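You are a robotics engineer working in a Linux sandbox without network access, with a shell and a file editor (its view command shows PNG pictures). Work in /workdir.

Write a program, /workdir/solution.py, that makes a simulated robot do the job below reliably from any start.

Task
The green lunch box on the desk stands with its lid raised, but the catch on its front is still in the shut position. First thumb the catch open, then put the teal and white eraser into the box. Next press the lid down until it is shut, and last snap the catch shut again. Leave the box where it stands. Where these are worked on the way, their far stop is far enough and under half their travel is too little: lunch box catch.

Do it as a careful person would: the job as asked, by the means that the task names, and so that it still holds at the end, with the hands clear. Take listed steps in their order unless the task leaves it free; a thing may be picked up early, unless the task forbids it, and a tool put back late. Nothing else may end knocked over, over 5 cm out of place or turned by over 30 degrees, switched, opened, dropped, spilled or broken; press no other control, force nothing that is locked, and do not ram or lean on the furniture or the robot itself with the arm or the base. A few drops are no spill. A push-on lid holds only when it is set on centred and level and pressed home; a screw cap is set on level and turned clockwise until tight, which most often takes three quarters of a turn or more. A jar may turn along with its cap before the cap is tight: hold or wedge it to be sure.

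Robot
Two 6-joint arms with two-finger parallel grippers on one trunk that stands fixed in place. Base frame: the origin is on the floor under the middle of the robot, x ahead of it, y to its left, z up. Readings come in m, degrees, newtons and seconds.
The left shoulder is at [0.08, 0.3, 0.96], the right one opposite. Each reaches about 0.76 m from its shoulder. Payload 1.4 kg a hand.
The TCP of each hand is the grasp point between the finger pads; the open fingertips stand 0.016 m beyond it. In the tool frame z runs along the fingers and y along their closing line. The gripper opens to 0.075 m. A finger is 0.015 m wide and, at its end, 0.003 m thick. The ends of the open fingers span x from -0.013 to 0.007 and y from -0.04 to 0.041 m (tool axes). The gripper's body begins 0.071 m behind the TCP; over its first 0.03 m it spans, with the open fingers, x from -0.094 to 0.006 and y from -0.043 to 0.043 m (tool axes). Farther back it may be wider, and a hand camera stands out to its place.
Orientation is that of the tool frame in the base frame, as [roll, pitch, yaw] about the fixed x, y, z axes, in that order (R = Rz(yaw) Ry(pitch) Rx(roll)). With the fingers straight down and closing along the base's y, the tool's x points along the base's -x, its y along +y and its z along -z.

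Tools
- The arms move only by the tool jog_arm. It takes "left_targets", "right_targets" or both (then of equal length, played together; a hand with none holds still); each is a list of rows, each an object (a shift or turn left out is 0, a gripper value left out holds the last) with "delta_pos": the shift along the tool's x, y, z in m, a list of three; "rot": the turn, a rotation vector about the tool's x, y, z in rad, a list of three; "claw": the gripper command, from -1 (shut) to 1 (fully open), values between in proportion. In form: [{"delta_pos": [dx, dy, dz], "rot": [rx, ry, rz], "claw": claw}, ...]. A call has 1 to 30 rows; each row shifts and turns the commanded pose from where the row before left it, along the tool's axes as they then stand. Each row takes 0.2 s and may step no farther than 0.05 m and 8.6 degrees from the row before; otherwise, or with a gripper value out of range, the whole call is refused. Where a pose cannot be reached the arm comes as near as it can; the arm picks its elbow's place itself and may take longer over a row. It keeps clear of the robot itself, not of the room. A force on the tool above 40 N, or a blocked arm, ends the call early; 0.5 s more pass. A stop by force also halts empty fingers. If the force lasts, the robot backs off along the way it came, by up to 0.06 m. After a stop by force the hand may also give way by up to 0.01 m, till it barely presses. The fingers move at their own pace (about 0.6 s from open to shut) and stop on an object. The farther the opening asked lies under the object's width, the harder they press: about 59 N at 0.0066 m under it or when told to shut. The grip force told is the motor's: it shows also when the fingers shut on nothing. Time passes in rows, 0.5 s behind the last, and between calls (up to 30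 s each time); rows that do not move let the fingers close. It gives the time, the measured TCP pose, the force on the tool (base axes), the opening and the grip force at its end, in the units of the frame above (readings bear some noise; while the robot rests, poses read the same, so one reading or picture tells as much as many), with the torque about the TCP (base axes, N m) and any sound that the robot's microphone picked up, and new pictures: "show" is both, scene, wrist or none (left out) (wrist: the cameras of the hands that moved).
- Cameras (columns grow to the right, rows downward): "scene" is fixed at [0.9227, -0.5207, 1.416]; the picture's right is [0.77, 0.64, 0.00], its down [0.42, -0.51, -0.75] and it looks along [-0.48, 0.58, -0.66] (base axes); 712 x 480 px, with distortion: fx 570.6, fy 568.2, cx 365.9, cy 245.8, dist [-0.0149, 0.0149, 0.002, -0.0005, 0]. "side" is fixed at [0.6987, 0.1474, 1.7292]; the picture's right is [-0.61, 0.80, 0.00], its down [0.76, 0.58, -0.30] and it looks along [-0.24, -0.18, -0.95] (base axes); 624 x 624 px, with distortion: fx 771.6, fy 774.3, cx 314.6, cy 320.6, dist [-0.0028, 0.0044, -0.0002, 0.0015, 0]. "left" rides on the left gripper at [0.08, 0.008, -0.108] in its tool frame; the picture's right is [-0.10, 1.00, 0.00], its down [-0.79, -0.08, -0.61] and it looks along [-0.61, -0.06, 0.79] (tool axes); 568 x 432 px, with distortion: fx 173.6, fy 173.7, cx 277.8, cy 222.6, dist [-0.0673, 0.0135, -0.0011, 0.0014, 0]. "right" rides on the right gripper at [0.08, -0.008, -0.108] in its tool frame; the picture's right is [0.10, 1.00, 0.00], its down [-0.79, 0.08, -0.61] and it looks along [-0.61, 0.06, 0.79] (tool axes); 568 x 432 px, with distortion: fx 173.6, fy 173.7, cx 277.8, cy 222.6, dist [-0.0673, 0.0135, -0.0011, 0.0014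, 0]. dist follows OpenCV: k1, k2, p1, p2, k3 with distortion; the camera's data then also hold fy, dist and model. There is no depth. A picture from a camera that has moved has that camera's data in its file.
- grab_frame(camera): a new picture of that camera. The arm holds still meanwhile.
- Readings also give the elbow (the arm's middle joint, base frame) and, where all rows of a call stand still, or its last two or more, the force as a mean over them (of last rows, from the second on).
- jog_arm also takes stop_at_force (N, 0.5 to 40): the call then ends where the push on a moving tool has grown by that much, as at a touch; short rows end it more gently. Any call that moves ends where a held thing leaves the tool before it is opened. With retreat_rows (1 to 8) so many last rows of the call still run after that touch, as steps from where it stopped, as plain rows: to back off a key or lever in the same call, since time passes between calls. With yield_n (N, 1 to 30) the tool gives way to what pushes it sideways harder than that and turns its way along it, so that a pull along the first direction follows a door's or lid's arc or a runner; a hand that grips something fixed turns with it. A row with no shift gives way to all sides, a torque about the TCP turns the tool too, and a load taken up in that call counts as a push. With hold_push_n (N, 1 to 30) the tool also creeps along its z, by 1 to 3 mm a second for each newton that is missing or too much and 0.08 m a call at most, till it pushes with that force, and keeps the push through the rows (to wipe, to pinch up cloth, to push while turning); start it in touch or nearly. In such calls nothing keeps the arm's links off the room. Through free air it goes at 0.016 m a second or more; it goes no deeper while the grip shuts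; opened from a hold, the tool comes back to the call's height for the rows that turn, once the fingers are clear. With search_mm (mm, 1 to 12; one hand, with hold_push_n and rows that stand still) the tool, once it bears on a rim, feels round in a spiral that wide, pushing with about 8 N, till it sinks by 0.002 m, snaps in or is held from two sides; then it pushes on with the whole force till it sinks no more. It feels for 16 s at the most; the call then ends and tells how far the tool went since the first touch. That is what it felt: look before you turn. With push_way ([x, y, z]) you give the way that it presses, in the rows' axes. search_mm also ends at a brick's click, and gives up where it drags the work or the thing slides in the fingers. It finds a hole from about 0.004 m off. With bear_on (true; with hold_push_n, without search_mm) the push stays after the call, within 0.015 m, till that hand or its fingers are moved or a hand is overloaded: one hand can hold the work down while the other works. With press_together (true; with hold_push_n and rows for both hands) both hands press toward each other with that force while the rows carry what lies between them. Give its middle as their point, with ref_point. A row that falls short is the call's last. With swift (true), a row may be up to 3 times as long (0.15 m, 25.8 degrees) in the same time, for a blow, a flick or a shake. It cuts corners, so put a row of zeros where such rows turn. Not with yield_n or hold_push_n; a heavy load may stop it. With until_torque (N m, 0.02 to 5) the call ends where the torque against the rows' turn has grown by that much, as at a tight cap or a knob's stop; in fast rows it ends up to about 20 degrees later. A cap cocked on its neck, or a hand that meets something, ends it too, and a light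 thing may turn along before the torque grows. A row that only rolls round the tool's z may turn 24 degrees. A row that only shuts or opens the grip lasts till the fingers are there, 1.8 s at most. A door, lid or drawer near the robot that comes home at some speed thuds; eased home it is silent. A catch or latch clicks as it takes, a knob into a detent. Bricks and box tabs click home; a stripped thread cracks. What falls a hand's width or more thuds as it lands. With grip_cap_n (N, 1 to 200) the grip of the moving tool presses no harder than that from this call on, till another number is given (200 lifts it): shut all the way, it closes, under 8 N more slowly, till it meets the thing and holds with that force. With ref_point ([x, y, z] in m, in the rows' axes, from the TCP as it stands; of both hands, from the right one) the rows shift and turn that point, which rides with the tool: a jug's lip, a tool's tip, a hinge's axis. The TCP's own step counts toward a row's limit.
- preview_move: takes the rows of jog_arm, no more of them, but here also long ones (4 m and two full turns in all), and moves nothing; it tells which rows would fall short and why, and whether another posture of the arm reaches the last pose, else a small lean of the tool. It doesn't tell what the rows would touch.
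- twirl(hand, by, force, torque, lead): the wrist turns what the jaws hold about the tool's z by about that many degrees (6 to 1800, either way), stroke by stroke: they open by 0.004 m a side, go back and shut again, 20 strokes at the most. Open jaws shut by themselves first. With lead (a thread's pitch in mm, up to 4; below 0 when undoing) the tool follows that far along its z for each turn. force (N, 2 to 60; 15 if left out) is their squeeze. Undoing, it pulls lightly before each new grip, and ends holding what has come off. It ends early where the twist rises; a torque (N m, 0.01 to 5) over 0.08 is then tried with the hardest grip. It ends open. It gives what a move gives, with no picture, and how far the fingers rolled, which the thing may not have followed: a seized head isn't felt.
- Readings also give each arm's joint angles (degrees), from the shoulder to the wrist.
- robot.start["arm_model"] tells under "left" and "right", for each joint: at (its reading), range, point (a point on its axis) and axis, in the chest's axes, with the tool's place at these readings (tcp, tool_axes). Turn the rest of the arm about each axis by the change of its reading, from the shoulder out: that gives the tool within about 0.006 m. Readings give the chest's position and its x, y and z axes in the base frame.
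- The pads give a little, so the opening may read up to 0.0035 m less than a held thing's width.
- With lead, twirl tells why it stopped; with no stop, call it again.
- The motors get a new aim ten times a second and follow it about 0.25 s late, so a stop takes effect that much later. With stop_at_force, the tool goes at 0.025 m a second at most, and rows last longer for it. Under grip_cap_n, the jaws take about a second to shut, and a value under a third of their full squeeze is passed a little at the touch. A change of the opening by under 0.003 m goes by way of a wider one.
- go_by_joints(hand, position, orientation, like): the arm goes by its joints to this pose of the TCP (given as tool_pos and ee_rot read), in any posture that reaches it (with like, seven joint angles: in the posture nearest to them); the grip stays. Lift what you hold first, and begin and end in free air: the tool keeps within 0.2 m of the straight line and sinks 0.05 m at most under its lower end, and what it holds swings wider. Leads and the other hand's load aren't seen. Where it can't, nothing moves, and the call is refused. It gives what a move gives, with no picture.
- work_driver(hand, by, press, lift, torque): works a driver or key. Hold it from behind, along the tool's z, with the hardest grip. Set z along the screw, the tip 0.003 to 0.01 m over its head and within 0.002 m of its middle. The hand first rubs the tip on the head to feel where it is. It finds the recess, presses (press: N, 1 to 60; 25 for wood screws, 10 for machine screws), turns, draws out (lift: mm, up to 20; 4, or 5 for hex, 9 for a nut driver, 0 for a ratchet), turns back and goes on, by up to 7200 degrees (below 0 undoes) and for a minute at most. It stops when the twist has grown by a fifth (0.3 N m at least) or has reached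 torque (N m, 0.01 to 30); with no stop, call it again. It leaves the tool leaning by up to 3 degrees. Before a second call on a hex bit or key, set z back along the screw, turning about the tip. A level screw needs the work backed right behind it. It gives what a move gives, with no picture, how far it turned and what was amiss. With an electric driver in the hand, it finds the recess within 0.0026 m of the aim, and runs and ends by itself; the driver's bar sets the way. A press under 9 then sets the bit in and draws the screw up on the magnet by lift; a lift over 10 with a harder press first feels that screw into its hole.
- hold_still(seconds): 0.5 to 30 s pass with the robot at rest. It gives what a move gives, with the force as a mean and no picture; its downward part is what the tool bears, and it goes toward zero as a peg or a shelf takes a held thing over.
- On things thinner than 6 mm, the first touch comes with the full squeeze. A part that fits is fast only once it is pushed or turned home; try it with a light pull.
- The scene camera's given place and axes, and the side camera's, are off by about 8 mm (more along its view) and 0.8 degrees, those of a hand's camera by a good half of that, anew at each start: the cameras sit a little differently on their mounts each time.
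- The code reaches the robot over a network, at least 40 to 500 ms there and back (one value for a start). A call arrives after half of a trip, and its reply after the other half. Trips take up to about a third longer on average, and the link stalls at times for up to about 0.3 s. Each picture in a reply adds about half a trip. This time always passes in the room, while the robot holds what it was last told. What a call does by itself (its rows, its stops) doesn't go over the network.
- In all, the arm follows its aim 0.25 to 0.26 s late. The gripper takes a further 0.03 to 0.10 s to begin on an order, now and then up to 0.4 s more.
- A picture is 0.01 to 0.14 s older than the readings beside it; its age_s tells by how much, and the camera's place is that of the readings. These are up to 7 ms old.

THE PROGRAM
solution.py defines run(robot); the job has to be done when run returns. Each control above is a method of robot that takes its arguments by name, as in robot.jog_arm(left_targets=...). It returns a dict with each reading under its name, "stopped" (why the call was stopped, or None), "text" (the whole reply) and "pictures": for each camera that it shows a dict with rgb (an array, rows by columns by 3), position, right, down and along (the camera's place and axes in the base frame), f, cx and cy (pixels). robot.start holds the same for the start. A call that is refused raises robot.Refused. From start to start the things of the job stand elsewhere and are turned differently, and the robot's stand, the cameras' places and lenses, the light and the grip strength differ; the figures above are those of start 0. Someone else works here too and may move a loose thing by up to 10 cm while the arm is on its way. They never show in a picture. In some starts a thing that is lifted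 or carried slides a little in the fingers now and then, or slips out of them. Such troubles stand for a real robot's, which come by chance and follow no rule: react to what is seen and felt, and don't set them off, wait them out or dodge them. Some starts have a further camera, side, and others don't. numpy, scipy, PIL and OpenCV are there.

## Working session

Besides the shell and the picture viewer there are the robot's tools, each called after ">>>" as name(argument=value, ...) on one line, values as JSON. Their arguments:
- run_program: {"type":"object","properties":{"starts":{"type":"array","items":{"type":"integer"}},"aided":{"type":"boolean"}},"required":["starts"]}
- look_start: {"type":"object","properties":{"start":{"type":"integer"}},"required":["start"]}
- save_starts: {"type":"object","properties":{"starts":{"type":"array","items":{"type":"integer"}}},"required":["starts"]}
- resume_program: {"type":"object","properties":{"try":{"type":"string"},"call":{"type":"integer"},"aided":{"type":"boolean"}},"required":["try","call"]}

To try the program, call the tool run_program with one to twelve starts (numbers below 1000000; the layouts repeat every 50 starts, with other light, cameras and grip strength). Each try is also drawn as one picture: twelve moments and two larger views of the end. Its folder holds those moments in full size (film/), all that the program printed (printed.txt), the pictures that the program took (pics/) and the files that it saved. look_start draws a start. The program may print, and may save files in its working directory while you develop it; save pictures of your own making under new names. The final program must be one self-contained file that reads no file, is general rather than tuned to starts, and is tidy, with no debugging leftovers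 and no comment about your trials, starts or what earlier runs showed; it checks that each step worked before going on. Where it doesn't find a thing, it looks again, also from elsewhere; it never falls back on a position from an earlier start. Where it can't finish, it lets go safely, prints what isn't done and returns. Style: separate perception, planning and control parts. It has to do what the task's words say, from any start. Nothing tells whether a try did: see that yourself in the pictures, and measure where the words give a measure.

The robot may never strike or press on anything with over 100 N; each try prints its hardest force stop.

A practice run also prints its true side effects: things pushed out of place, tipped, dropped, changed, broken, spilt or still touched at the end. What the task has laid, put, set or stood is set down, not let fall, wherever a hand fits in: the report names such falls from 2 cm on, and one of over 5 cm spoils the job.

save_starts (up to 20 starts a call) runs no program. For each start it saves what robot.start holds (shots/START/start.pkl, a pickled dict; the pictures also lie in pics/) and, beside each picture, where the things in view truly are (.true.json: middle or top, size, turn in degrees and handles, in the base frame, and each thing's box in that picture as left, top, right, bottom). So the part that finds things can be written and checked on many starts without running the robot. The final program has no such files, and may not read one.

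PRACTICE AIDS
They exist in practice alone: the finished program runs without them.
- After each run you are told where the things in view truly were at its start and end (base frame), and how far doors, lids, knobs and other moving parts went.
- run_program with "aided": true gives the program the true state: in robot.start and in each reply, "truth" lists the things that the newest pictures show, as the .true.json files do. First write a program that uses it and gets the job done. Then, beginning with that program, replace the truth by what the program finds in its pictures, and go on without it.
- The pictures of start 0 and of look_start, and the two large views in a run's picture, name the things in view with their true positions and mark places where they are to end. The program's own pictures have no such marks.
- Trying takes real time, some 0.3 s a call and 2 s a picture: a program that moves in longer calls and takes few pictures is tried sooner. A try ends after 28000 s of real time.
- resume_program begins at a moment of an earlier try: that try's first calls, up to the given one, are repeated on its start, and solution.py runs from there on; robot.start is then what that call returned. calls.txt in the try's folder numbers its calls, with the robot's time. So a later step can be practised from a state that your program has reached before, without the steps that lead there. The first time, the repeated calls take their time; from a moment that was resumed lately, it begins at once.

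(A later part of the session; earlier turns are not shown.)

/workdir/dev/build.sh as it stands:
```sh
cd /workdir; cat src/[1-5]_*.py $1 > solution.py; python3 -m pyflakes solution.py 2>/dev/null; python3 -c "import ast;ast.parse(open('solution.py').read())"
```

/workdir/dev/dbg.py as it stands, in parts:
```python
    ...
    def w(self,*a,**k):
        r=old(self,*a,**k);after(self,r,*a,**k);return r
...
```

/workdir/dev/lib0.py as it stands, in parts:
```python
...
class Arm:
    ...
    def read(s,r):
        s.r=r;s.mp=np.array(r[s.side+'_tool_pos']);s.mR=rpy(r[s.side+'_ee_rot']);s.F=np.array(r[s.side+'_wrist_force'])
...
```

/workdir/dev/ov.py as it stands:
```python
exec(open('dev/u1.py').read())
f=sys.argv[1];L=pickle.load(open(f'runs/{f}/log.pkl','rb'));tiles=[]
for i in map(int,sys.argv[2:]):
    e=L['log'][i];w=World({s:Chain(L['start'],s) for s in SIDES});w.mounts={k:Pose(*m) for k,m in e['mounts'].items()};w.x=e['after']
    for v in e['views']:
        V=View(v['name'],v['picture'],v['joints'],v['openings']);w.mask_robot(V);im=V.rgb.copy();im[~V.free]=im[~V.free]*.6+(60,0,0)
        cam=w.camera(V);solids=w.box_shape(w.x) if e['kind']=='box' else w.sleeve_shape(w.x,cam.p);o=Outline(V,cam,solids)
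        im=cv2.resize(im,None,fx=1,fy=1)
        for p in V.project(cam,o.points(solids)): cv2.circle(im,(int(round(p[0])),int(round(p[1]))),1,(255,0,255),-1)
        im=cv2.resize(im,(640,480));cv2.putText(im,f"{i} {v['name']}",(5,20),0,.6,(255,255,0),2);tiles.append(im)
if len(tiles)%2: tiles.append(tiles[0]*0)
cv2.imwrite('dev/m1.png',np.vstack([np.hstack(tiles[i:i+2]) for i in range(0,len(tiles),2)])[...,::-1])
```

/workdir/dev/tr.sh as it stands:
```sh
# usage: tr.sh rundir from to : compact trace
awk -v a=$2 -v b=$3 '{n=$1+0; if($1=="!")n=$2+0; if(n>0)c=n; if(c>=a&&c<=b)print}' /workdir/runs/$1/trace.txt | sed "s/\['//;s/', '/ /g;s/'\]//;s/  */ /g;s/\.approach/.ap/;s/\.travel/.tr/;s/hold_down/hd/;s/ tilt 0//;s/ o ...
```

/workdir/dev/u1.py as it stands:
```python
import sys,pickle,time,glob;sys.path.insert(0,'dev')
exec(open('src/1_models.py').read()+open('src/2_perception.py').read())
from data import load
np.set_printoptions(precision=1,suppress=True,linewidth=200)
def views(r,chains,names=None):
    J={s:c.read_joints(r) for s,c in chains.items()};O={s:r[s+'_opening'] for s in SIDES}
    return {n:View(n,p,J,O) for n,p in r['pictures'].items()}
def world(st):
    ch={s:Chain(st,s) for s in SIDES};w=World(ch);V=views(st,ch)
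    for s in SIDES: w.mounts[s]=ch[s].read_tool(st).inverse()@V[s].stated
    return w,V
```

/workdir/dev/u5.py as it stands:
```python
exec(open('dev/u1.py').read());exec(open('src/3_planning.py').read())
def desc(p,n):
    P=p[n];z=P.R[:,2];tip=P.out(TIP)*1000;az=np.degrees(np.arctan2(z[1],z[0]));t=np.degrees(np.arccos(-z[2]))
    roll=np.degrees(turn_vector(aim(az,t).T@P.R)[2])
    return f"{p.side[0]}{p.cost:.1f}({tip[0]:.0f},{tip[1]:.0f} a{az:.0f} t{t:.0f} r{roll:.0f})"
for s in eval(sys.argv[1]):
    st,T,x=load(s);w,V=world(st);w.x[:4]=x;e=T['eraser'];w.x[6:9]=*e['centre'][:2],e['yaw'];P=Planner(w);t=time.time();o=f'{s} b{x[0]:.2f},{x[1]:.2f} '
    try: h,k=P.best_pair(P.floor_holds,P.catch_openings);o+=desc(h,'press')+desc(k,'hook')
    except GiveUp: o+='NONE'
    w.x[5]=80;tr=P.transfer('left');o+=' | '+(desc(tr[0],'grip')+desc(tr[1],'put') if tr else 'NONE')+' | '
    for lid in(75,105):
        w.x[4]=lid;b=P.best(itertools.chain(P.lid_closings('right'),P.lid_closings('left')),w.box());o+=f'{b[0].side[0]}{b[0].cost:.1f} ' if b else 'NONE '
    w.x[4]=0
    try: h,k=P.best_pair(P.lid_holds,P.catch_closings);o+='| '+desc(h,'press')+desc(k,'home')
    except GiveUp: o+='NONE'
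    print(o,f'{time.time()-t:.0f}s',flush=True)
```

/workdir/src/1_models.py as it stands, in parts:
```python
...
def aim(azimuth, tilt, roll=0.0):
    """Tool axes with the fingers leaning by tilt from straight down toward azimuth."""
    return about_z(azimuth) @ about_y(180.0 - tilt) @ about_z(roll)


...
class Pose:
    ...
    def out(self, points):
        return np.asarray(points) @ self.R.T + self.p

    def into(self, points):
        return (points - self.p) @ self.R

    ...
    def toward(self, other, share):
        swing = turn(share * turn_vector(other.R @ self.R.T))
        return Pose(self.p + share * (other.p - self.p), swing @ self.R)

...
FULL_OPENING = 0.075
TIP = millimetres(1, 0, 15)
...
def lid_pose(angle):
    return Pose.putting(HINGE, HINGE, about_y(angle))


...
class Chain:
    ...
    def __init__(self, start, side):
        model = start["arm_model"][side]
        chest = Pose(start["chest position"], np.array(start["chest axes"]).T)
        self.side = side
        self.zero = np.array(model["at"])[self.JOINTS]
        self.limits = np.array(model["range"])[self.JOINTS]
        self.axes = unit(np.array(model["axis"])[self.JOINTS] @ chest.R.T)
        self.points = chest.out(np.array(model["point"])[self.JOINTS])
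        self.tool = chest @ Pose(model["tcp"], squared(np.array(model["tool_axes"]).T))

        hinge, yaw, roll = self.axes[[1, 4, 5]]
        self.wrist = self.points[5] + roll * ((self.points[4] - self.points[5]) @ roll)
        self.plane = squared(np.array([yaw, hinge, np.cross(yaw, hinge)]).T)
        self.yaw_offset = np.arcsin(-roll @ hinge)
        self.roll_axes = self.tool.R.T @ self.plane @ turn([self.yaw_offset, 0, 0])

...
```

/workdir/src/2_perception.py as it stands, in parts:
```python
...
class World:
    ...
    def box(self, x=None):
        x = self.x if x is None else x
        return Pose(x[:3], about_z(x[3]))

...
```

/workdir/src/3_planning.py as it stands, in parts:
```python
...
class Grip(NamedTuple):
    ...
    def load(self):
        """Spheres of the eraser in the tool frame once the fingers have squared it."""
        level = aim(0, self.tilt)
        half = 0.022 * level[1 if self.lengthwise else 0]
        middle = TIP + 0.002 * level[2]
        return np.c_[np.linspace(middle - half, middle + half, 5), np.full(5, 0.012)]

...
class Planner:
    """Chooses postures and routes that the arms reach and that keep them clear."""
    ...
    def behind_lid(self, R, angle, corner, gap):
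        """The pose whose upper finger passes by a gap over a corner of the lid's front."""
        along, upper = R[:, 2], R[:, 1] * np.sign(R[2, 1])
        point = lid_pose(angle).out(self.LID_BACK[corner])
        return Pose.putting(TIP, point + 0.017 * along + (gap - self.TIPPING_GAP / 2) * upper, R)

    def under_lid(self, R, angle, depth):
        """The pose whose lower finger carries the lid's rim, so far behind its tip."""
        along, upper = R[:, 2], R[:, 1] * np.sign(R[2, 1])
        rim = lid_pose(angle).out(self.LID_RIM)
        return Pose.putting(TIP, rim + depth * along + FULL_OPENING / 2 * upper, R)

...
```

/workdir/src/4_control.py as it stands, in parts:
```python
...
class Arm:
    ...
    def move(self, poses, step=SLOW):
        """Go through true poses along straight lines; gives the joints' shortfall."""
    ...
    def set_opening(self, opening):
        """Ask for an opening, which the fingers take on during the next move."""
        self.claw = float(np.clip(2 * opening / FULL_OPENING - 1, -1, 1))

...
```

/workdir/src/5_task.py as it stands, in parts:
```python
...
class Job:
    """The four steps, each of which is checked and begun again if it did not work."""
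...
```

>>> run_program(starts=[13,20,28,2,24,3], aided=true)

```text
start 13: the program ran to its end; ended at 259 s after 138 calls; force stops 0; side effects: none; picture: runs/017_start13/film.png
truly, at the start (base frame, m): lunch box catch middle [0.439, -0.164, 0.807], turned to 0.0 degrees (shut 0.0, open 80.0); eraser middle [0.532, 0.151, 0.766], turned -129.0 degrees; lunch box middle [0.517, -0.155, 0.781], turned -83.0 degrees; lunch box lid middle [0.59, -0.146, 0.881], turned to 75.0 degrees (shut 0.0, open 105.0); front wheel middle [0.669, 0.42, 0.766], turned to 0.0 degrees (shut 0.0, open 360.0); toy car middle [0.662, 0.44, 0.773], turned -70.0 degrees; rear wheel middle [0.655, 0.46, 0.766], turned to 0.0 degrees (shut 0.0, open 360.0); coin middle [0.7, 0.3, 0.761], turned -90.0 degrees; tumbler middle [0.73, -0.22, 0.806], turned -90.0 degrees; pencil middle [0.722, 0.14, 0.764], turned -8.0 degrees; sponge middle [0.72, -0.46, 0.778]; coin middle [0.78, 0.3, 0.761], turned -90.0 degrees; letter block middle [0.772, 0.4, 0.777], turned -102.0 degrees; coin middle [0.79, 0.245, 0.761], turned -90.0 degrees; water bottle middle [0.83, -0.32, 0.866], turned -90.0 degrees; lid middle [0.83, -0.32, 0.97], turned -90.0 degrees
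truly, at the end (base frame, m): lunch box catch middle [0.439, -0.164, 0.807], turned to 0.0 degrees (shut 0.0, open 80.0); lunch box middle [0.517, -0.155, 0.781], turned -84.0 degrees; lunch box lid middle [0.514, -0.155, 0.827], turned to -0.0 degrees (shut 0.0, open 105.0); toy car middle [0.662, 0.44, 0.773], turned -70.0 degrees; rear wheel middle [0.655, 0.46, 0.766], turned to 0.0 degrees (shut 0.0, open 360.0); front wheel middle [0.669, 0.42, 0.766], turned to 0.0 degrees (shut 0.0, open 360.0); coin middle [0.7, 0.3, 0.761], turned -90.0 degrees; sponge middle [0.72, -0.46, 0.778]
truly, parts that move: lunch box catch turns from 0 (shut) to 80 (open) degrees: 0 at the start, 0 to 80 on the way, 0 at the end; lunch box lid turns from 0 (shut) to 105 (open) degrees: 75 at the start, -0 to 105 on the way, -0 at the end; front wheel turns from 0 (shut) to 360 (open) degrees: 0 at the start, 0 to 0 on the way, 0 at the end; rear wheel turns from 0 (shut) to 360 (open) degrees: 0 at the start, 0 to 0 on the way, 0 at the end
Done: the eraser is in the lunch box, and lid and catch are shut.
sounds ['95click', '124click'] calls 138 real 635

start 20: the program ran to its end; ended at 301 s after 138 calls; force stops 0; side effects: none; picture: runs/017_start20/film.png
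truly, at the start (base frame, m): lunch box catch middle [0.425, -0.179, 0.807], turned to 0.0 degrees (shut 0.0, open 80.0); eraser middle [0.485, 0.205, 0.766], turned 157.0 degrees; lunch box middle [0.502, -0.166, 0.781], turned -80.0 degrees; lunch box lid middle [0.575, -0.154, 0.881], turned to 75.0 degrees (shut 0.0, open 105.0); tumbler middle [0.68, -0.32, 0.806], turned -90.0 degrees; coin middle [0.65, 0.2, 0.761], turned -90.0 degrees; rear wheel middle [0.676, 0.36, 0.766], turned to 0.0 degrees (shut 0.0, open 360.0); toy car middle [0.683, 0.34, 0.773], turned -70.0 degrees; front wheel middle [0.69, 0.32, 0.766], turned to 0.0 degrees (shut 0.0, open 360.0); coin middle [0.73, 0.2, 0.761], turned -90.0 degrees; sponge middle [0.67, -0.56, 0.778]; coin middle [0.74, 0.145, 0.761], turned -90.0 degrees; water bottle middle [0.78, -0.42, 0.866], turned -90.0 degrees; letter block middle [0.793, 0.3, 0.777], turned -102.0 degrees; lid middle [0.78, -0.42, 0.97], turned -90.0 degrees; notebook middle [0.758, -0.1, 0.766], turned -86.0 degrees
truly, at the end (base frame, m): lunch box catch middle [0.424, -0.18, 0.807], turned to 0.0 degrees (shut 0.0, open 80.0); lunch box middle [0.501, -0.167, 0.781], turned -80.0 degrees; lunch box lid middle [0.499, -0.168, 0.827], turned to -0.0 degrees (shut 0.0, open 105.0); tumbler middle [0.68, -0.32, 0.806], turned -90.0 degrees; rear wheel middle [0.676, 0.36, 0.766], turned to 0.0 degrees (shut 0.0, open 360.0); toy car middle [0.683, 0.34, 0.773], turned -70.0 degrees; coin middle [0.65, 0.2, 0.761], turned -90.0 degrees; front wheel middle [0.69, 0.32, 0.766], turned to 0.0 degrees (shut 0.0, open 360.0); sponge middle [0.67, -0.56, 0.778]
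truly, parts that move: lunch box catch turns from 0 (shut) to 80 (open) degrees: 0 at the start, 0 to 80 on the way, 0 at the end; lunch box lid turns from 0 (shut) to 105 (open) degrees: 75 at the start, -0 to 105 on the way, -0 at the end; rear wheel turns from 0 (shut) to 360 (open) degrees: 0 at the start, 0 to 0 on the way, 0 at the end; front wheel turns from 0 (shut) to 360 (open) degrees: 0 at the start, 0 to 0 on the way, 0 at the end
Done: the eraser is in the lunch box, and lid and catch are shut.
sounds ['92click', '124click'] calls 138 real 745

start 28: the program ran to its end; ended at 278 s after 138 calls; force stops 0; side effects: none; picture: runs/017_start28/film.png
truly, at the start (base frame, m): lunch box catch middle [0.373, -0.147, 0.807], turned to 0.0 degrees (shut 0.0, open 80.0); eraser middle [0.508, 0.116, 0.766], turned 86.0 degrees; lunch box middle [0.45, -0.133, 0.781], turned -80.0 degrees; lunch box lid middle [0.523, -0.12, 0.881], turned to 75.0 degrees (shut 0.0, open 105.0); toy car middle [0.604, 0.39, 0.773], turned -70.0 degrees; front wheel middle [0.611, 0.37, 0.766], turned to 0.0 degrees (shut 0.0, open 360.0); rear wheel middle [0.597, 0.41, 0.766], turned to 0.0 degrees (shut 0.0, open 360.0); coin middle [0.65, 0.25, 0.761], turned -90.0 degrees; tumbler middle [0.68, -0.27, 0.806], turned -90.0 degrees; letter block middle [0.714, 0.35, 0.777], turned -102.0 degrees; pencil middle [0.664, 0.09, 0.764], turned -8.0 degrees; sponge middle [0.67, -0.51, 0.778]; coin middle [0.73, 0.25, 0.761], turned -90.0 degrees; coin middle [0.74, 0.195, 0.761], turned -90.0 degrees; water bottle middle [0.78, -0.37, 0.866], turned -90.0 degrees; notebook middle [0.679, -0.05, 0.766], turned -86.0 degrees
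truly, at the end (base frame, m): lunch box catch middle [0.375, -0.148, 0.807], turned to 0.0 degrees (shut 0.0, open 80.0); lunch box middle [0.452, -0.133, 0.781], turned -79.0 degrees; lunch box lid middle [0.449, -0.134, 0.827], turned to -0.0 degrees (shut 0.0, open 105.0); rear wheel middle [0.597, 0.41, 0.766], turned to 0.0 degrees (shut 0.0, open 360.0); toy car middle [0.604, 0.39, 0.773], turned -70.0 degrees; front wheel middle [0.611, 0.37, 0.766], turned to 0.0 degrees (shut 0.0, open 360.0); tumbler middle [0.68, -0.27, 0.806], turned -90.0 degrees; coin middle [0.65, 0.25, 0.761], turned -90.0 degrees; sponge middle [0.67, -0.51, 0.778]; letter block middle [0.714, 0.35, 0.777], turned -102.0 degrees; baseball cap middle [0.695, 0.537, 0.811], turned -65.0 degrees; lid middle [0.78, -0.37, 0.97], turned -90.0 degrees
truly, parts that move: lunch box catch turns from 0 (shut) to 80 (open) degrees: 0 at the start, 0 to 80 on the way, 0 at the end; lunch box lid turns from 0 (shut) to 105 (open) degrees: 75 at the start, -0 to 105 on the way, -0 at the end; front wheel turns from 0 (shut) to 360 (open) degrees: 0 at the start, 0 to 0 on the way, 0 at the end; rear wheel turns from 0 (shut) to 360 (open) degrees: 0 at the start, 0 to 0 on the way, 0 at the end
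Done: the eraser is in the lunch box, and lid and catch are shut.
sounds ['90click', '124click'] calls 138 real 644

start 2: the program ran to its end; ended at 266 s after 131 calls; force stops 0; side effects: none; picture: runs/017_start2/film.png
truly, at the start (base frame, m): lunch box catch middle [0.387, -0.082, 0.807], turned to 0.0 degrees (shut 0.0, open 80.0); eraser middle [0.426, 0.156, 0.766], turned -120.0 degrees; lunch box middle [0.463, -0.062, 0.781], turned -75.0 degrees; lunch box lid middle [0.534, -0.043, 0.881], turned to 75.0 degrees (shut 0.0, open 105.0); coin middle [0.7, 0.3, 0.761], turned -90.0 degrees; front wheel middle [0.681, 0.42, 0.766], turned to 0.0 degrees (shut 0.0, open 360.0); toy car middle [0.674, 0.44, 0.773], turned -70.0 degrees; rear wheel middle [0.667, 0.46, 0.766], turned to 0.0 degrees (shut 0.0, open 360.0); tumbler middle [0.73, -0.22, 0.806], turned -90.0 degrees; sponge middle [0.72, -0.46, 0.778]; pencil middle [0.734, 0.14, 0.764], turned -8.0 degrees; coin middle [0.78, 0.3, 0.761], turned -90.0 degrees; letter block middle [0.784, 0.4, 0.777], turned -102.0 degrees; coin middle [0.79, 0.245, 0.761], turned -90.0 degrees; water bottle middle [0.83, -0.32, 0.866], turned -90.0 degrees; lid middle [0.83, -0.32, 0.97], turned -90.0 degrees
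truly, at the end (base frame, m): lunch box catch middle [0.387, -0.082, 0.807], turned to 0.0 degrees (shut 0.0, open 80.0); lunch box middle [0.463, -0.062, 0.781], turned -75.0 degrees; lunch box lid middle [0.46, -0.063, 0.827], turned to -0.0 degrees (shut 0.0, open 105.0); toy car middle [0.674, 0.44, 0.773], turned -70.0 degrees; rear wheel middle [0.667, 0.46, 0.766], turned to 0.0 degrees (shut 0.0, open 360.0); front wheel middle [0.681, 0.42, 0.766], turned to 0.0 degrees (shut 0.0, open 360.0); coin middle [0.7, 0.3, 0.761], turned -90.0 degrees; sponge middle [0.72, -0.46, 0.778]; tumbler middle [0.73, -0.22, 0.806], turned -90.0 degrees
truly, parts that move: lunch box catch turns from 0 (shut) to 80 (open) degrees: 0 at the start, 0 to 80 on the way, 0 at the end; lunch box lid turns from 0 (shut) to 105 (open) degrees: 75 at the start, -0 to 105 on the way, -0 at the end; front wheel turns from 0 (shut) to 360 (open) degrees: 0 at the start, 0 to 0 on the way, 0 at the end; rear wheel turns from 0 (shut) to 360 (open) degrees: 0 at the start, 0 to 0 on the way, 0 at the end
Done: the eraser is in the lunch box, and lid and catch are shut.
sounds ['87click', '117click'] calls 131 real 646

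start 24: the program ran to its end; ended at 247 s after 138 calls; force stops 0; side effects: none; picture: runs/017_start24/film.png
truly, at the start (base frame, m): lunch box catch middle [0.382, -0.131, 0.807], turned to 0.0 degrees (shut 0.0, open 80.0); eraser middle [0.526, 0.101, 0.766], turned -46.0 degrees; lunch box middle [0.459, -0.146, 0.781], turned -101.0 degrees; lunch box lid middle [0.531, -0.16, 0.881], turned to 75.0 degrees (shut 0.0, open 105.0); toy car middle [0.657, 0.39, 0.773], turned -70.0 degrees; rear wheel middle [0.65, 0.41, 0.766], turned to 0.0 degrees (shut 0.0, open 360.0); front wheel middle [0.664, 0.37, 0.766], turned to 0.0 degrees (shut 0.0, open 360.0); coin middle [0.7, 0.25, 0.761], turned -90.0 degrees; letter block middle [0.767, 0.35, 0.777], turned -102.0 degrees; pencil middle [0.717, 0.09, 0.764], turned -8.0 degrees; coin middle [0.78, 0.25, 0.761], turned -90.0 degrees; coin middle [0.79, 0.195, 0.761], turned -90.0 degrees; tumbler middle [0.73, -0.27, 0.806], turned -90.0 degrees; baseball cap middle [0.749, 0.537, 0.811], turned -65.0 degrees
truly, at the end (base frame, m): lunch box catch middle [0.402, -0.133, 0.807], turned to 0.0 degrees (shut 0.0, open 80.0); lunch box middle [0.478, -0.148, 0.781], turned -101.0 degrees; lunch box lid middle [0.476, -0.148, 0.827], turned to -0.0 degrees (shut 0.0, open 105.0); rear wheel middle [0.65, 0.41, 0.766], turned to 0.0 degrees (shut 0.0, open 360.0); toy car middle [0.657, 0.39, 0.773], turned -70.0 degrees; front wheel middle [0.664, 0.37, 0.766], turned to 0.0 degrees (shut 0.0, open 360.0); coin middle [0.7, 0.25, 0.761], turned -90.0 degrees; tumbler middle [0.73, -0.27, 0.806], turned -90.0 degrees; sponge middle [0.72, -0.51, 0.778]
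truly, parts that move: lunch box catch turns from 0 (shut) to 80 (open) degrees: 0 at the start, 0 to 80 on the way, 0 at the end; lunch box lid turns from 0 (shut) to 105 (open) degrees: 75 at the start, -0 to 105 on the way, -0 at the end; rear wheel turns from 0 (shut) to 360 (open) degrees: 0 at the start, 0 to 0 on the way, 0 at the end; front wheel turns from 0 (shut) to 360 (open) degrees: 0 at the start, 0 to 0 on the way, 0 at the end
Done: the eraser is in the lunch box, and lid and catch are shut.
sounds ['91click', '124click'] calls 138 real 627

start 3: the program ran to its end; ended at 287 s after 150 calls; force stops 0; side effects: none; picture: runs/017_start3/film.png
truly, at the start (base frame, m): lunch box catch middle [0.531, -0.1, 0.807], turned to 0.0 degrees (shut 0.0, open 80.0); eraser middle [0.655, 0.1, 0.766], turned 101.0 degrees; lunch box middle [0.609, -0.1, 0.781], turned -90.0 degrees; lunch box lid middle [0.683, -0.1, 0.881], turned to 75.0 degrees (shut 0.0, open 105.0); coin middle [0.7, 0.25, 0.761], turned -90.0 degrees; tumbler middle [0.73, -0.27, 0.806], turned -90.0 degrees; toy car middle [0.759, 0.39, 0.773], turned -70.0 degrees; rear wheel middle [0.752, 0.41, 0.766], turned to 0.0 degrees (shut 0.0, open 360.0); front wheel middle [0.766, 0.37, 0.766], turned to 0.0 degrees (shut 0.0, open 360.0); sponge middle [0.72, -0.51, 0.778]; coin middle [0.78, 0.25, 0.761], turned -90.0 degrees; coin middle [0.79, 0.195, 0.761], turned -90.0 degrees; water bottle middle [0.83, -0.37, 0.866], turned -90.0 degrees; lid middle [0.83, -0.37, 0.97], turned -90.0 degrees
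truly, at the end (base frame, m): lunch box catch middle [0.531, -0.1, 0.807], turned to 0.0 degrees (shut 0.0, open 80.0); lunch box middle [0.609, -0.101, 0.781], turned -90.0 degrees; lunch box lid middle [0.606, -0.101, 0.827], turned to -0.0 degrees (shut 0.0, open 105.0); coin middle [0.7, 0.25, 0.761], turned -90.0 degrees; tumbler middle [0.73, -0.27, 0.806], turned -90.0 degrees; sponge middle [0.72, -0.51, 0.778]
truly, parts that move: lunch box catch turns from 0 (shut) to 80 (open) degrees: 0 at the start, 0 to 80 on the way, 0 at the end; lunch box lid turns from 0 (shut) to 105 (open) degrees: 75 at the start, -0 to 105 on the way, -0 at the end; rear wheel turns from 0 (shut) to 360 (open) degrees: 0 at the start, 0 to 0 on the way, 0 at the end; front wheel turns from 0 (shut) to 360 (open) degrees: 0 at the start, 0 to 0 on the way, 0 at the end; radio volume knob turns from 0 (shut) to 270 (open) degrees: 0 at the start, 0 to 0 on the way, 0 at the end; radio tuning knob turns from 0 (shut) to 270 (open) degrees: 0 at the start, 0 to 0 on the way, 0 at the end; right hutch drawer slides from 0 (shut) to 150 (open) mm: 0 at the start, 0 to 0 on the way, 0 at the end
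Done: the eraser is in the lunch box, and lid and catch are shut.
sounds ['106click', '136click'] calls 150 real 690
```

```bash
cd /workdir && python3 dev/scan.py 017_start13 017_start20 017_start28 017_start2 017_start24 017_start3 | cut -c1-700; grep -h "PAIR\|reach\b\|  !.*short" runs/017_start*/trace.txt | cut -c1-140
```

```text
017_start13 39 si6; 49 BOXFAIL ri0/0 [0; 51 BOXFAIL ri0/0 [0
017_start20 8 si4; 13 si4; 23 si5; 37 sc6; 37 si1; 45 si2; 51l lower(47,370,3) F[4, -2, -8]; 57 sc6; 57 si2; 72 si2; 77 si2; 86 si2
017_start28 13 jump17; 31r oc(-93,1,38) F[4, 1, -11]; 32r oc(-93,1,38) F[3, 0, -9]; 36 sc6; 36 si6; 36 catch72/80; 76 si6
017_start2 35 si6; 35 catch72/79; 43 catch72/80; 49r lower(22,227,6) F[2, 2, -5]; 59r lower(4,1,11) F[3, 1, -6]; 123 ri6
017_start24 38 si6; 38 catch76/80; 52l lower(21,259,4) F[2, -1, -5]; 61l lower(4,17,15) F[2, -2, -5]; 89 sc3; 89 jump13; 89 moved(14, -2, 0); 95 moved(5, 0, 0); 133r let_up(-23,-35,129) F[-2, 0, 5]
017_start3 40 sc6; 40 si6; 48 ri6; 50 jump24; 55 BOXFAIL le2 [0; 55 ERASER[11] True le:0.30 le4/28; 57 jump18; 59 jump11; 63 jump10; 72 si6; 87 ri6; 92 si6; 106r lower_lid(-63,-0,90) F[-8, -2, 5]; 107r lower_lid(-93,-0,132) F[-6, -2, 4]
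PAIR right 5.6 (-25,-65,6 a33 t30 r45) left 0.0 (-93,0,30 a-30 t55 r0)
PAIR right 1.2 (-15,-60,77 a19 t20 r0) left 0.0 (-80,0,50 a-30 t45 r90)
PAIR left 4.3 (-25,45,7 a-57 t40 r-45) right 0.5 (-93,0,30 a-10 t30 r0)
PAIR right 0.5 (-15,-30,77 a13 t20 r-45) left 0.8 (-80,0,50 a-10 t45 r90)
PAIR right 5.3 (-25,-65,6 a29 t30 r45) left 0.0 (-93,0,30 a-30 t50 r0)
PAIR right 0.5 (-15,-30,77 a4 t20 r-45) left 0.7 (-80,0,50 a-20 t40 r90)
PAIR left 4.1 (-25,45,7 a-51 t40 r-45) right 1.3 (-93,0,30 a0 t40 r0)
PAIR right 0.5 (-15,-30,77 a29 t20 r-45) left 0.0 (-80,0,50 a0 t50 r90)
PAIR left 4.8 (-25,45,7 a-58 t40 r-45) right 0.3 (-93,0,30 a-10 t20 r0)
PAIR left 0.9 (-15,60,77 a-56 t20 r0) right 4.4 (-80,0,50 a-20 t45 r-90)
PAIR left 4.0 (-25,45,7 a-49 t40 r-45) right 1.0 (-93,0,30 a0 t45 r0)
PAIR right 0.5 (-35,-30,77 a18 t20 r-45) left 0.1 (-80,0,50 a0 t55 r90)
```

```bash
cd /workdir && sh dev/tr.sh 017_start24 72 97; echo; sh dev/tr.sh 017_start28 7 37; echo; sh dev/tr.sh 017_start3 46 66;  sh dev/tr.sh 017_start3 96 110
```

```text
 74 BOX[16] True ri7 sc9 si7 [ 1 -3 -1] 450,-146,-11 L104.9 C76 | 459,-146,-11 L105.0 C80.0
75 152s r sl.lower_lid.ap (66,-1,205 a-1 t50 r-91) F [ 2 0 -1] op 49
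76 153s r sl.lower_lid.ap (69,3,208 a0 t50 r-89) F [0 0 0] op 49
77 154s r sl.lower_lid.ap (67,1,207 a0 t50 r-90) F [0 0 0] op 49
78 157s r sl.lower_lid (122,-1,167 a0 t51 r-90) F [ 1 0 -1] op 49
79 158s r sl.lower_lid (121,0,162 a-0 t50 r-90) F [0 0 0] op 49
 80 BOX[17] True ri7 [0 1 0] 450,-147,-11 L105.0 C76 | 459,-146,-11 L105.0 C80.0
82 167s r sl.lower_lid (-8,-1,147 a-1 t52 r-90) F [ 1 1 -2] op 50
 85 BOX[18] True ri7 sc10 si10 [ 1 -1 1] 451,-147,-11 L53.3 C76 | 459,-146,-11 L52.7 C80.0
86 173s r sl.lower_lid (-33,-3,89 a-1 t49 r-91) F [0 0 1] op 75
 89 BOX[19] True ri9 sc3 si8/49 [-13 -1 -1] 461,-148,-11 L6.3 C76 | 473,-148,-11 L5.9 C80.0
90 176s r sl.lower_lid (-41,-4,77 a-1 t49 r-92) F [ 3 1 -1] op 75
 ! 91 {'heard': 'click'}
91 179s r sl.lower_lid (-62,-2,86 a-0 t50 r-91) F [-1 0 1] op 75
92 181s r sl.lower_lid (-90,1,129 a1 t50 r-90) F [-3 0 2] op 75
 95 BOX[20] True ri10 sc8 si10/59 [-6 -2 0] 470,-148,-11 L0.7 C76 | 478,-148,-11 L-0.0 C80.0
96 186s r sl.lower_lid.park (-94,-234,154 a14 t10 r-2) F [0 1 3] op 75
PAIR right 0.5 (-15,-30,77 a29 t20 r-45) left 0.0 (-80,0,50 a0 t50 r90)

 8 BOX[0] True sc8 si8 le7/45 ri7 [-15 3 3] [-4 -4 0] 443,-135,10 L75.4 C0 | 450,-133,10 L75.0 C0.0
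PAIR left 4.8 (-25,45,7 a-58 t40 r-45) right 0.3 (-93,0,30 a-10 t20 r0)
10 34s l oc.hd.ap (-48,59,106 a-58 t40 r-45) F [0 0 0]
 13 BOX[1] True le9 sc9 si8 [-17 1 -3] 449,-137,10 L75.1 C0 | 450,-133,10 L75.0 C0.0
14 38s l oc.hd.ap (-33,58,96 a-58 t40 r-45) F [0 0 1]
15 41s l oc.hd (-25,45,21 a-58 t40 r-45) F [ 0 -1 -1]
 16 BOX[2] True le8 [-3 0 -1] 450,-136,9 L74.9 C0 | 450,-133,10 L75.0 C0.0
17 43s l oc.hd (-25,44,8 a-59 t40 r-45) F [ 0 -1 -1]
18 45s l oc.hd (-26,46,6 a-58 t40 r-45) F [ 0 -1 -9]
20 49s r oc.ap (-61,-2,110 a-10 t20 r0) F [0 0 0]
 23 BOX[3] True ri9 sc8 si7 [ 1 -3 -1] 448,-137,10 L75.4 C0 | 450,-133,10 L75.2 C0.0
24 52s r oc.ap (-63,-3,94 a-11 t20 r-0) F [ 1 0 -3]
25 54s r oc (-54,-1,65 a-10 t20 r0) F [ 1 0 -3]
 26 BOX[4] True ri8 [1 0 1] 448,-137,9 L75.2 C0 | 450,-133,10 L75.3 C0.0
27 56s r oc (-55,-2,52 a-10 t20 r-0) F [ 1 0 -3]
28 58s r oc (-61,0,50 a-10 t20 r0) F [0 0 0]
29 60s r oc (-70,-1,48 a-10 t18 r-1) F [-1 0 -2]
30 61s r oc (-85,-3,44 a-13 t15 r-4) F [ 0 0 -2]
31 64s r oc (-93,1,38 a-9 t20 r0) F [ 4 1 -11]
32 65s r oc (-93,1,38 a-9 t20 r0) F [ 3 0 -9]
33 69s r oc (-61,-1,92 a-10 t20 r0) F [0 0 0]
 36 BOX[5] True ri8 sc6 si6 [0 2 0] 448,-138,10 L104.4 C72 | 450,-133,10 L105.0 C80.0
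37 74s r oc.park (-152,-200,154 a-6 t10 r-1) F [0 1 1]

 48 BOX[6] True le8 ri6 sc7 si7 [2 0 4] [-1 1 2] 607,-98,0 L104.6 C79 | 609,-100,0 L105.0 C80.0
 48 ERASER[7] True le:0.50 ri:0.51 sc:0.48 si:0.35 sc8/23 at 653,101,102 ([0.655, 0.1, 0.766], 101.0, 0)
49 109s l se.pick.close_in.tr (53,195,86 a-62 t46 r2) F [-1 0 -1] op 53
 50 BOX[8] True le9 [-16 3 -24] 608,-99,0 L104.5 C79 | 609,-100,0 L105.0 C80.0
 50 ERASER[9] True le:0.53 le8/24 at 654,103,103 ([0.655, 0.1, 0.766], 101.0, 0)
51 114s l se.pick.close_in (47,200,31 a-63 t45 r-1) F [ 1 0 -1] op 53
52 115s l se.pick.close_in (46,199,28 a-63 t44 r-1) F [0 0 0] op 53
53 116s l se.pick.close_in (49,201,37 a-62 t45 r0) F [-1 0 1] op 53
54 118s l se.pick.close_in (50,197,36 a-62 t45 r1) F [ 0 0 -1] op 53
 55 BOX[10] False le2 [0 0 0] 608,-99,0 L104.4 C79 | 609,-100,0 L105.0 C80.0
 55 ERASER[11] True le:0.30 le4/28 at 632,130,105 ([0.655, 0.1, 0.766], 101.0, 0)
56 123s l se.pick.close_in.tr (29,226,85 a-66 t45 r1) F [0 0 0] op 48
 57 BOX[12] True le9 [11 -2 18] 606,-98,0 L104.8 C79 | 609,-100,0 L105.0 C80.0
 57 ERASER[13] True le:0.59 le7/19 at 650,105,102 ([0.655, 0.1, 0.766], 101.0, 0)
58 128s l se.pick.close_in.tr (50,200,85 a-63 t46 r1) F [ 0 0 -1] op 53
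 59 BOX[14] True le9 [ -7 2 -11] 608,-99,0 L104.7 C79 | 609,-100,0 L105.0 C80.0
 59 ERASER[15] True le:0.60 le8/24 at 654,103,103 ([0.655, 0.1, 0.766], 101.0, 0)
60 133s l se.pick.close_in (42,202,23 a-64 t44 r-2) F [0 0 0] op 53
61 135s l se.pick.close_in (49,199,40 a-62 t45 r0) F [0 0 0] op 53
62 136s l se.pick.close_in (48,199,33 a-62 t45 r0) F [0 0 0] op 53
 63 BOX[16] True le9 [ 8 -2 10] 606,-99,1 L104.3 C79 | 609,-100,0 L105.0 C80.0
 63 ERASER[17] True le:0.46 le9/21 at 648,107,102 ([0.655, 0.1, 0.766], 101.0, 0)
64 141s l se.pick.lower (43,202,21 a-64 t45 r-1) F [0 0 2] op 53
65 142s l se.pick.lower (45,204,24 a-64 t45 r-0) F [0 0 1] op 53
66 145s l se.pick.lower (48,202,6 a-63 t46 r1) F [ 0 -1 -1] op 53
97 203s r sl.lower_lid (-2,1,146 a-0 t56 r91) F [-2 0 1] op 50
 100 BOX[24] True ri8 sc9 si9 [ 0 -5 2] 608,-100,0 L55.7 C79 | 609,-100,0 L54.9 C80.0
101 210s r sl.lower_lid (-33,-1,93 a-0 t57 r90) F [-2 -1 2] op 74
 104 BOX[25] True ri9 sc9 si8 [-1 -1 1] 608,-100,0 L10.6 C79 | 609,-100,0 L10.0 C80.0
105 213s r sl.lower_lid (-41,-0,81 a-0 t57 r89) F [0 0 1] op 74
 ! 106 {'heard': 'click'}
106 216s r sl.lower_lid (-63,-0,90 a-1 t58 r90) F [-8 -2 5] op 74
107 218s r sl.lower_lid (-93,-0,132 a-0 t58 r90) F [-6 -2 4] op 74
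 110 BOX[26] True ri10 sc9 si8 [0 0 0] 608,-100,0 L0.3 C79 | 609,-100,0 L-0.0 C80.0
```

```bash
cd /workdir && python3 dev/ov.py 017_start24 18 19
```

```text
(no output)
```

View /workdir/dev/m1.png

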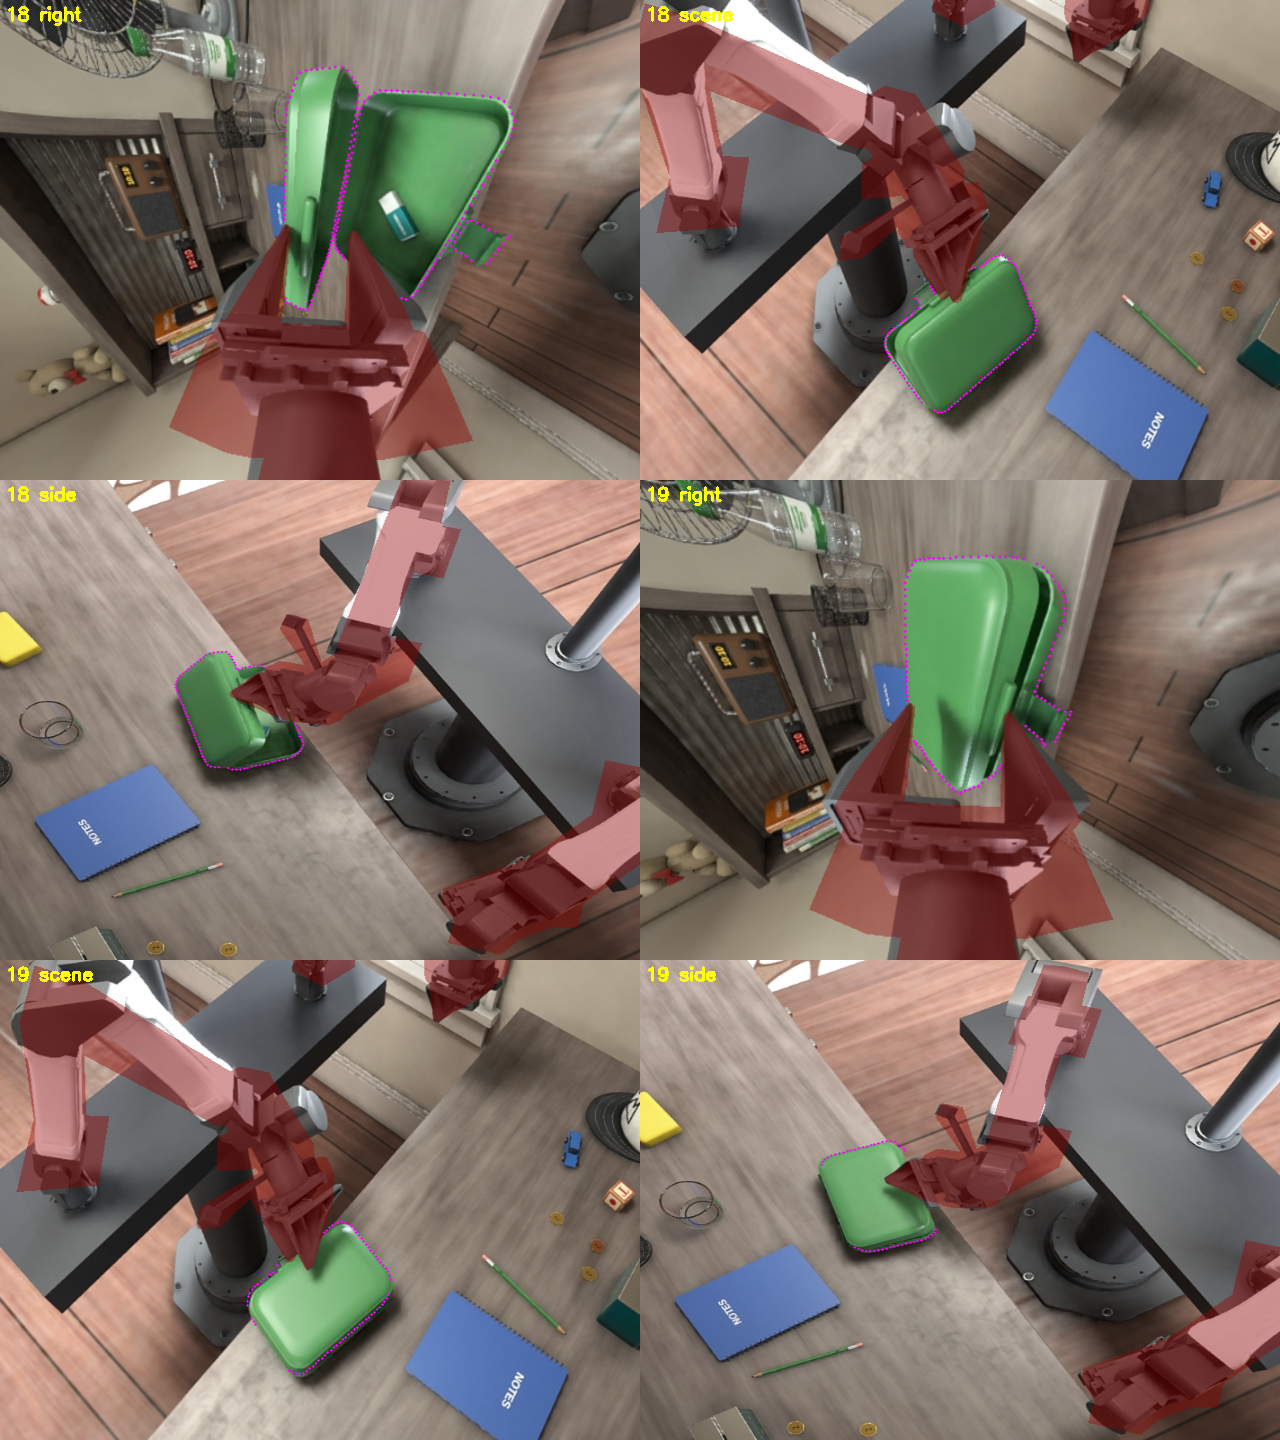

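```bash
cd /workdir && for r in runs/01[1347]_*; do echo -n "$(basename $r) "; awk '/sl.lower_lid/{f=1} /PAIR/{f=0} f&&/BOX/{n=split($0,a,"| ");s=$0;sub(/.*\| /,"",s);split(s,b," ");printf "%s %s; ",b[1],b[4]} END{print ""}' $r/trace.txt; done
cat > dev/x4.py <<'E'


def run(robot):
    np.set_printoptions(precision=1, suppress=True, linewidth=200)
    st = dict(robot.start); st.update(START0); st["pictures"] = {"scene": 0}
    class R:
        start = st
        def __getattr__(self, n): return getattr(robot, n)
    st.update({k: v for k, v in robot.hold_still(seconds=0.5).items() if k.startswith(("left", "right"))})
    job = Job(R()); w = job.world; w.x = np.array(X); arm = job.arms["right"]
    arm.command, arm.bias, arm.lag, arm.heading = map(np.array, ARM); arm.claw = 2 * 0.05 / 0.075 - 1
    P = job.planner; Rr = aim(0, 50, -90)
    def show(tag):
        T = {t["name"]: t for t in robot.grab_frame(camera="scene")["truth"]}
        print(tag, w.box().into(arm.tip) * 1000, round(arm.opening * 1000), T["lunch box"]["centre"][:2], T["lunch box"]["tilt"], T["lunch box lid"]["now"])
    show("start")
    arm.set_opening(FULL_OPENING)
    poses = [w.box() @ P.under_lid(Rr, a, d / 1000) for a, d in ((40, 35), (30, 28), (20, 22), (12, 16))]
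    last = arm.tool
    for pose in poses:
        for share in (0.33, 0.66, 1):
            arm.move([last.toward(pose, share)], 0.007); show(share)
        last = pose
E
python3 - <<'E'
import pickle
L=pickle.load(open('/workdir/runs/017_start24/log.pkl','rb'));st=L['start']
d={k:st[k] for k in ('arm_model','chest position','chest axes')}
j=[j for j in L['joints'] if j[0]==82][0]
open('/workdir/dev/x4b.py','w').write('\nSTART0='+repr(d)+'\nX='+repr(L['log'][18]['after'].tolist())+'\nARM='+repr([j[3].tolist(),j[6].tolist(),j[7].tolist(),j[5].tolist()])+'\n'+open('/workdir/dev/x4.py').read())
E
sh dev/build.sh dev/x4b.py
```

```text
011_start0 658,-87,10 L105.0; 658,-87,10 L105.0; 658,-87,9 L52.6; 658,-87,9 L9.4; 660,-86,9 L-0.0; 
011_start11 571,-215,0 L105.0; 571,-215,0 L105.0; 571,-215,0 L53.6; 571,-215,0 L10.0; 573,-215,0 L-0.0; 
011_start16 540,-121,-13 L105.0; 540,-121,-13 L105.0; 540,-121,-13 L53.3; 540,-121,-13 L10.8; 540,-121,-13 L-0.0; 
011_start26 556,-214,-2 L105.0; 556,-214,-2 L105.0; 555,-214,-3 L55.6; 556,-214,-3 L10.8; 557,-214,-3 L-0.0; 
013_start10 600,-179,0 L105.0; 600,-179,0 L105.0; 600,-179,0 L54.2; 600,-179,0 L9.8; 599,-179,0 L-0.0; 
013_start11 571,-215,0 L105.0; 571,-215,0 L105.0; 571,-215,0 L55.2; 571,-215,0 L11.6; 571,-215,0 L-0.0; 
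013_start21 580,-187,2 L105.0; 580,-187,2 L105.0; 580,-188,1 L53.9; 580,-188,1 L9.0; 578,-188,1 L-0.0; 
013_start24 459,-146,-11 L105.0; 459,-146,-11 L105.0; 459,-146,-11 L53.9; 459,-146,-11 L9.9; 453,-145,-11 L-0.0; 
013_start26 557,-215,-2 L105.0; 557,-215,-2 L105.0; 557,-215,-2 L55.2; 556,-215,-2 L11.2; 556,-215,-2 L-0.0; 
013_start27 567,-148,-15 L105.0; 567,-148,-15 L105.0; 567,-148,-15 L52.3; 567,-148,-15 L10.3; 567,-148,-15 L-0.0; 
014_start2 463,-62,15 L105.0; 463,-62,15 L105.0; 463,-62,15 L55.8; 463,-62,14 L10.5; 463,-62,14 L-0.0; 
014_start28 450,-133,10 L105.0; 450,-133,10 L105.0; 450,-133,10 L54.2; 450,-133,10 L12.6; 450,-133,10 L-0.0; 
014_start32 471,-67,-9 L105.0; 471,-67,-9 L105.0; 471,-67,-9 L53.3; 471,-67,-9 L9.3; 471,-67,-9 L-0.0; 
014_start5 569,-51,0 L105.0; 569,-51,0 L105.0; 569,-51,0 L105.0; 569,-51,0 L105.0; 569,-51,0 L105.0; 569,-51,0 L55.1; 569,-51,1 L10.7; 569,-51,1 L-0.0; 
014_start7 538,-50,0 L105.0; 538,-50,0 L105.0; 538,-50,0 L53.7; 538,-50,0 L9.3; 538,-50,0 L-0.0; 
014_start8 
017_start13 517,-155,7 L105.0; 517,-155,7 L105.0; 517,-155,7 L56.1; 517,-155,6 L11.7; 517,-155,6 L-0.0; 
017_start2 463,-62,15 L105.0; 463,-62,15 L105.0; 463,-62,15 L54.3; 463,-62,15 L10.7; 463,-62,15 L-0.0; 
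017_start20 501,-167,10 L105.0; 501,-167,10 L105.0; 501,-167,10 L56.6; 501,-167,10 L11.9; 501,-167,10 L-0.0; 
017_start24 459,-146,-11 L105.0; 459,-146,-11 L105.0; 459,-146,-11 L52.7; 473,-148,-11 L5.9; 478,-148,-11 L-0.0; 
017_start28 450,-133,10 L105.0; 450,-133,10 L105.0; 450,-133,10 L55.0; 450,-133,10 L13.0; 450,-133,10 L-0.0; 
017_start3 609,-100,0 L105.0; 609,-100,0 L105.0; 609,-100,0 L54.9; 609,-100,0 L10.0; 609,-100,0 L-0.0; 
```

>>> resume_program(try="017_start24", call=85, aided=true)

```text
start 24: the program ran to its end; ended at 185 s after 26 calls; force stops 0; side effects: lunch box lid is still touched; picture: runs/018_start24/film.png
truly, at the start (base frame, m): lunch box catch middle [0.382, -0.131, 0.807], turned to 0.0 degrees (shut 0.0, open 80.0); eraser middle [0.526, 0.101, 0.766], turned -46.0 degrees; lunch box middle [0.459, -0.146, 0.781], turned -101.0 degrees; lunch box lid middle [0.531, -0.16, 0.881], turned to 75.0 degrees (shut 0.0, open 105.0); toy car middle [0.657, 0.39, 0.773], turned -70.0 degrees; rear wheel middle [0.65, 0.41, 0.766], turned to 0.0 degrees (shut 0.0, open 360.0); front wheel middle [0.664, 0.37, 0.766], turned to 0.0 degrees (shut 0.0, open 360.0); coin middle [0.7, 0.25, 0.761], turned -90.0 degrees; letter block middle [0.767, 0.35, 0.777], turned -102.0 degrees; pencil middle [0.717, 0.09, 0.764], turned -8.0 degrees; coin middle [0.78, 0.25, 0.761], turned -90.0 degrees; coin middle [0.79, 0.195, 0.761], turned -90.0 degrees; tumbler middle [0.73, -0.27, 0.806], turned -90.0 degrees; baseball cap middle [0.749, 0.537, 0.811], turned -65.0 degrees
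truly, at the end (base frame, m): lunch box catch middle [0.372, -0.13, 0.787], turned to 80.0 degrees (shut 0.0, open 80.0); eraser middle [0.461, -0.126, 0.77], turned -47.0 degrees; lunch box middle [0.46, -0.147, 0.781], turned -101.0 degrees; lunch box lid middle [0.462, -0.147, 0.839], turned to 9.5 degrees (shut 0.0, open 105.0); notebook middle [0.732, -0.05, 0.766], turned -86.0 degrees; tumbler middle [0.73, -0.27, 0.806], turned -90.0 degrees; rear wheel middle [0.65, 0.41, 0.766], turned to 0.0 degrees (shut 0.0, open 360.0); toy car middle [0.657, 0.39, 0.773], turned -70.0 degrees; front wheel middle [0.664, 0.37, 0.766], turned to 0.0 degrees (shut 0.0, open 360.0); pencil middle [0.717, 0.09, 0.764], turned -8.0 degrees; coin middle [0.7, 0.25, 0.761], turned -90.0 degrees
truly, parts that move: lunch box catch turns from 0 (shut) to 80 (open) degrees: 0 at the start, 0 to 80 on the way, 80 at the end; lunch box lid turns from 0 (shut) to 105 (open) degrees: 75 at the start, 9.5 to 105 on the way, 9.5 at the end; rear wheel turns from 0 (shut) to 360 (open) degrees: 0 at the start, 0 to 0 on the way, 0 at the end; front wheel turns from 0 (shut) to 360 (open) degrees: 0 at the start, 0 to 0 on the way, 0 at the end
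start [ -7.2  -2.4 148. ] 50 [0.459, -0.146] 0 52.9
0.33 [ -2.9  -3.7 142.5] 75 [0.46, -0.147] 0 34.2
0.66 [  3.4  -4.  139.6] 75 [0.46, -0.147] 0 35.1
1 [ 13.3  -2.4 138.9] 75 [0.46, -0.147] 0 37.3
0.33 [  5.9  -3.2 133.3] 75 [0.46, -0.147] 0 33.8
0.66 [  0.8  -3.  130. ] 75 [0.46, -0.147] 0 31.0
1 [ -6.3  -3.7 124.2] 75 [0.46, -0.147] 0 27.6
0.33 [-11.1  -3.8 117.6] 75 [0.46, -0.147] 0 24.8
0.66 [-16.7  -3.1 111.4] 75 [0.46, -0.147] 0 21.2
1 [-22.   -3.8 105.2] 75 [0.46, -0.147] 0 17.7
0.33 [-25.7  -5.   98.5] 75 [0.46, -0.147] 0 14.6
0.66 [-29.   -5.4  93.4] 75 [0.46, -0.147] 0 12.1
1 [-32.8  -4.8  88.7] 75 [0.46, -0.147] 0 9.5
```

```bash
cd /workdir && cat > dev/u22.py <<'E'
exec(open('dev/u5.py').read().split('for s in eval')[0])
st,T,x=load(24);w,V=world(st);P=Planner(w)
for tilt in (45,50,55,60,66):
  o=f'{tilt}:'
  for corner in (1,2):
    for ang in (56,52,48):
        R=aim(0,tilt,-90);p=P.behind_lid(R,ang,corner,-.004);al=R[:,2];up=R[:,1]*np.sign(R[2,1])
        for gap in (.05,.075):
            tip=p.out(TIP)-gap/2*up
            a=min(np.arange(0,70,.25),key=lambda a:abs((lid_pose(a).out(P.LID_RIM)-tip)@up))
            o+=f' {"c%d %d "%(corner,ang) if gap<.06 else ""}({a:.0f},{(tip-lid_pose(a).out(P.LID_RIM))@al*1000:.0f})'
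  print(o,[int(np.argmax(lid_pose(s).out(P.LID_BACK)@up)) for s in (75,105)])
E
python3 dev/u22.py '[]'; python3 dev/ov.py 017_start3 8 10 12 14 16 17
```

```text
45: c1 56 (43,27) (38,26) c1 52 (39,23) (34,22) c1 48 (35,20) (30,17) c2 56 (44,36) (40,35) c2 52 (41,32) (36,31) c2 48 (38,28) (32,26) [2, 1]
50: c1 56 (42,32) (37,32) c1 52 (39,28) (34,27) c1 48 (35,24) (30,23) c2 56 (44,40) (39,41) c2 52 (40,37) (35,36) c2 48 (37,33) (32,32) [2, 0]
55: c1 56 (42,37) (37,38) c1 52 (38,33) (33,33) c1 48 (35,29) (30,28) c2 56 (43,45) (38,47) c2 52 (40,41) (34,42) c2 48 (36,38) (31,37) [1, 0]
60: c1 56 (41,42) (36,44) c1 52 (38,38) (32,39) c1 48 (34,34) (29,34) c2 56 (42,51) (36,53) c2 52 (39,46) (34,48) c2 48 (36,42) (30,43) [1, 0]
66: c1 56 (40,48) (34,51) c1 52 (37,44) (32,46) c1 48 (34,40) (28,41) c2 56 (40,57) (35,60) c2 52 (37,53) (32,55) c2 48 (34,49) (29,50) [1, 0]
```

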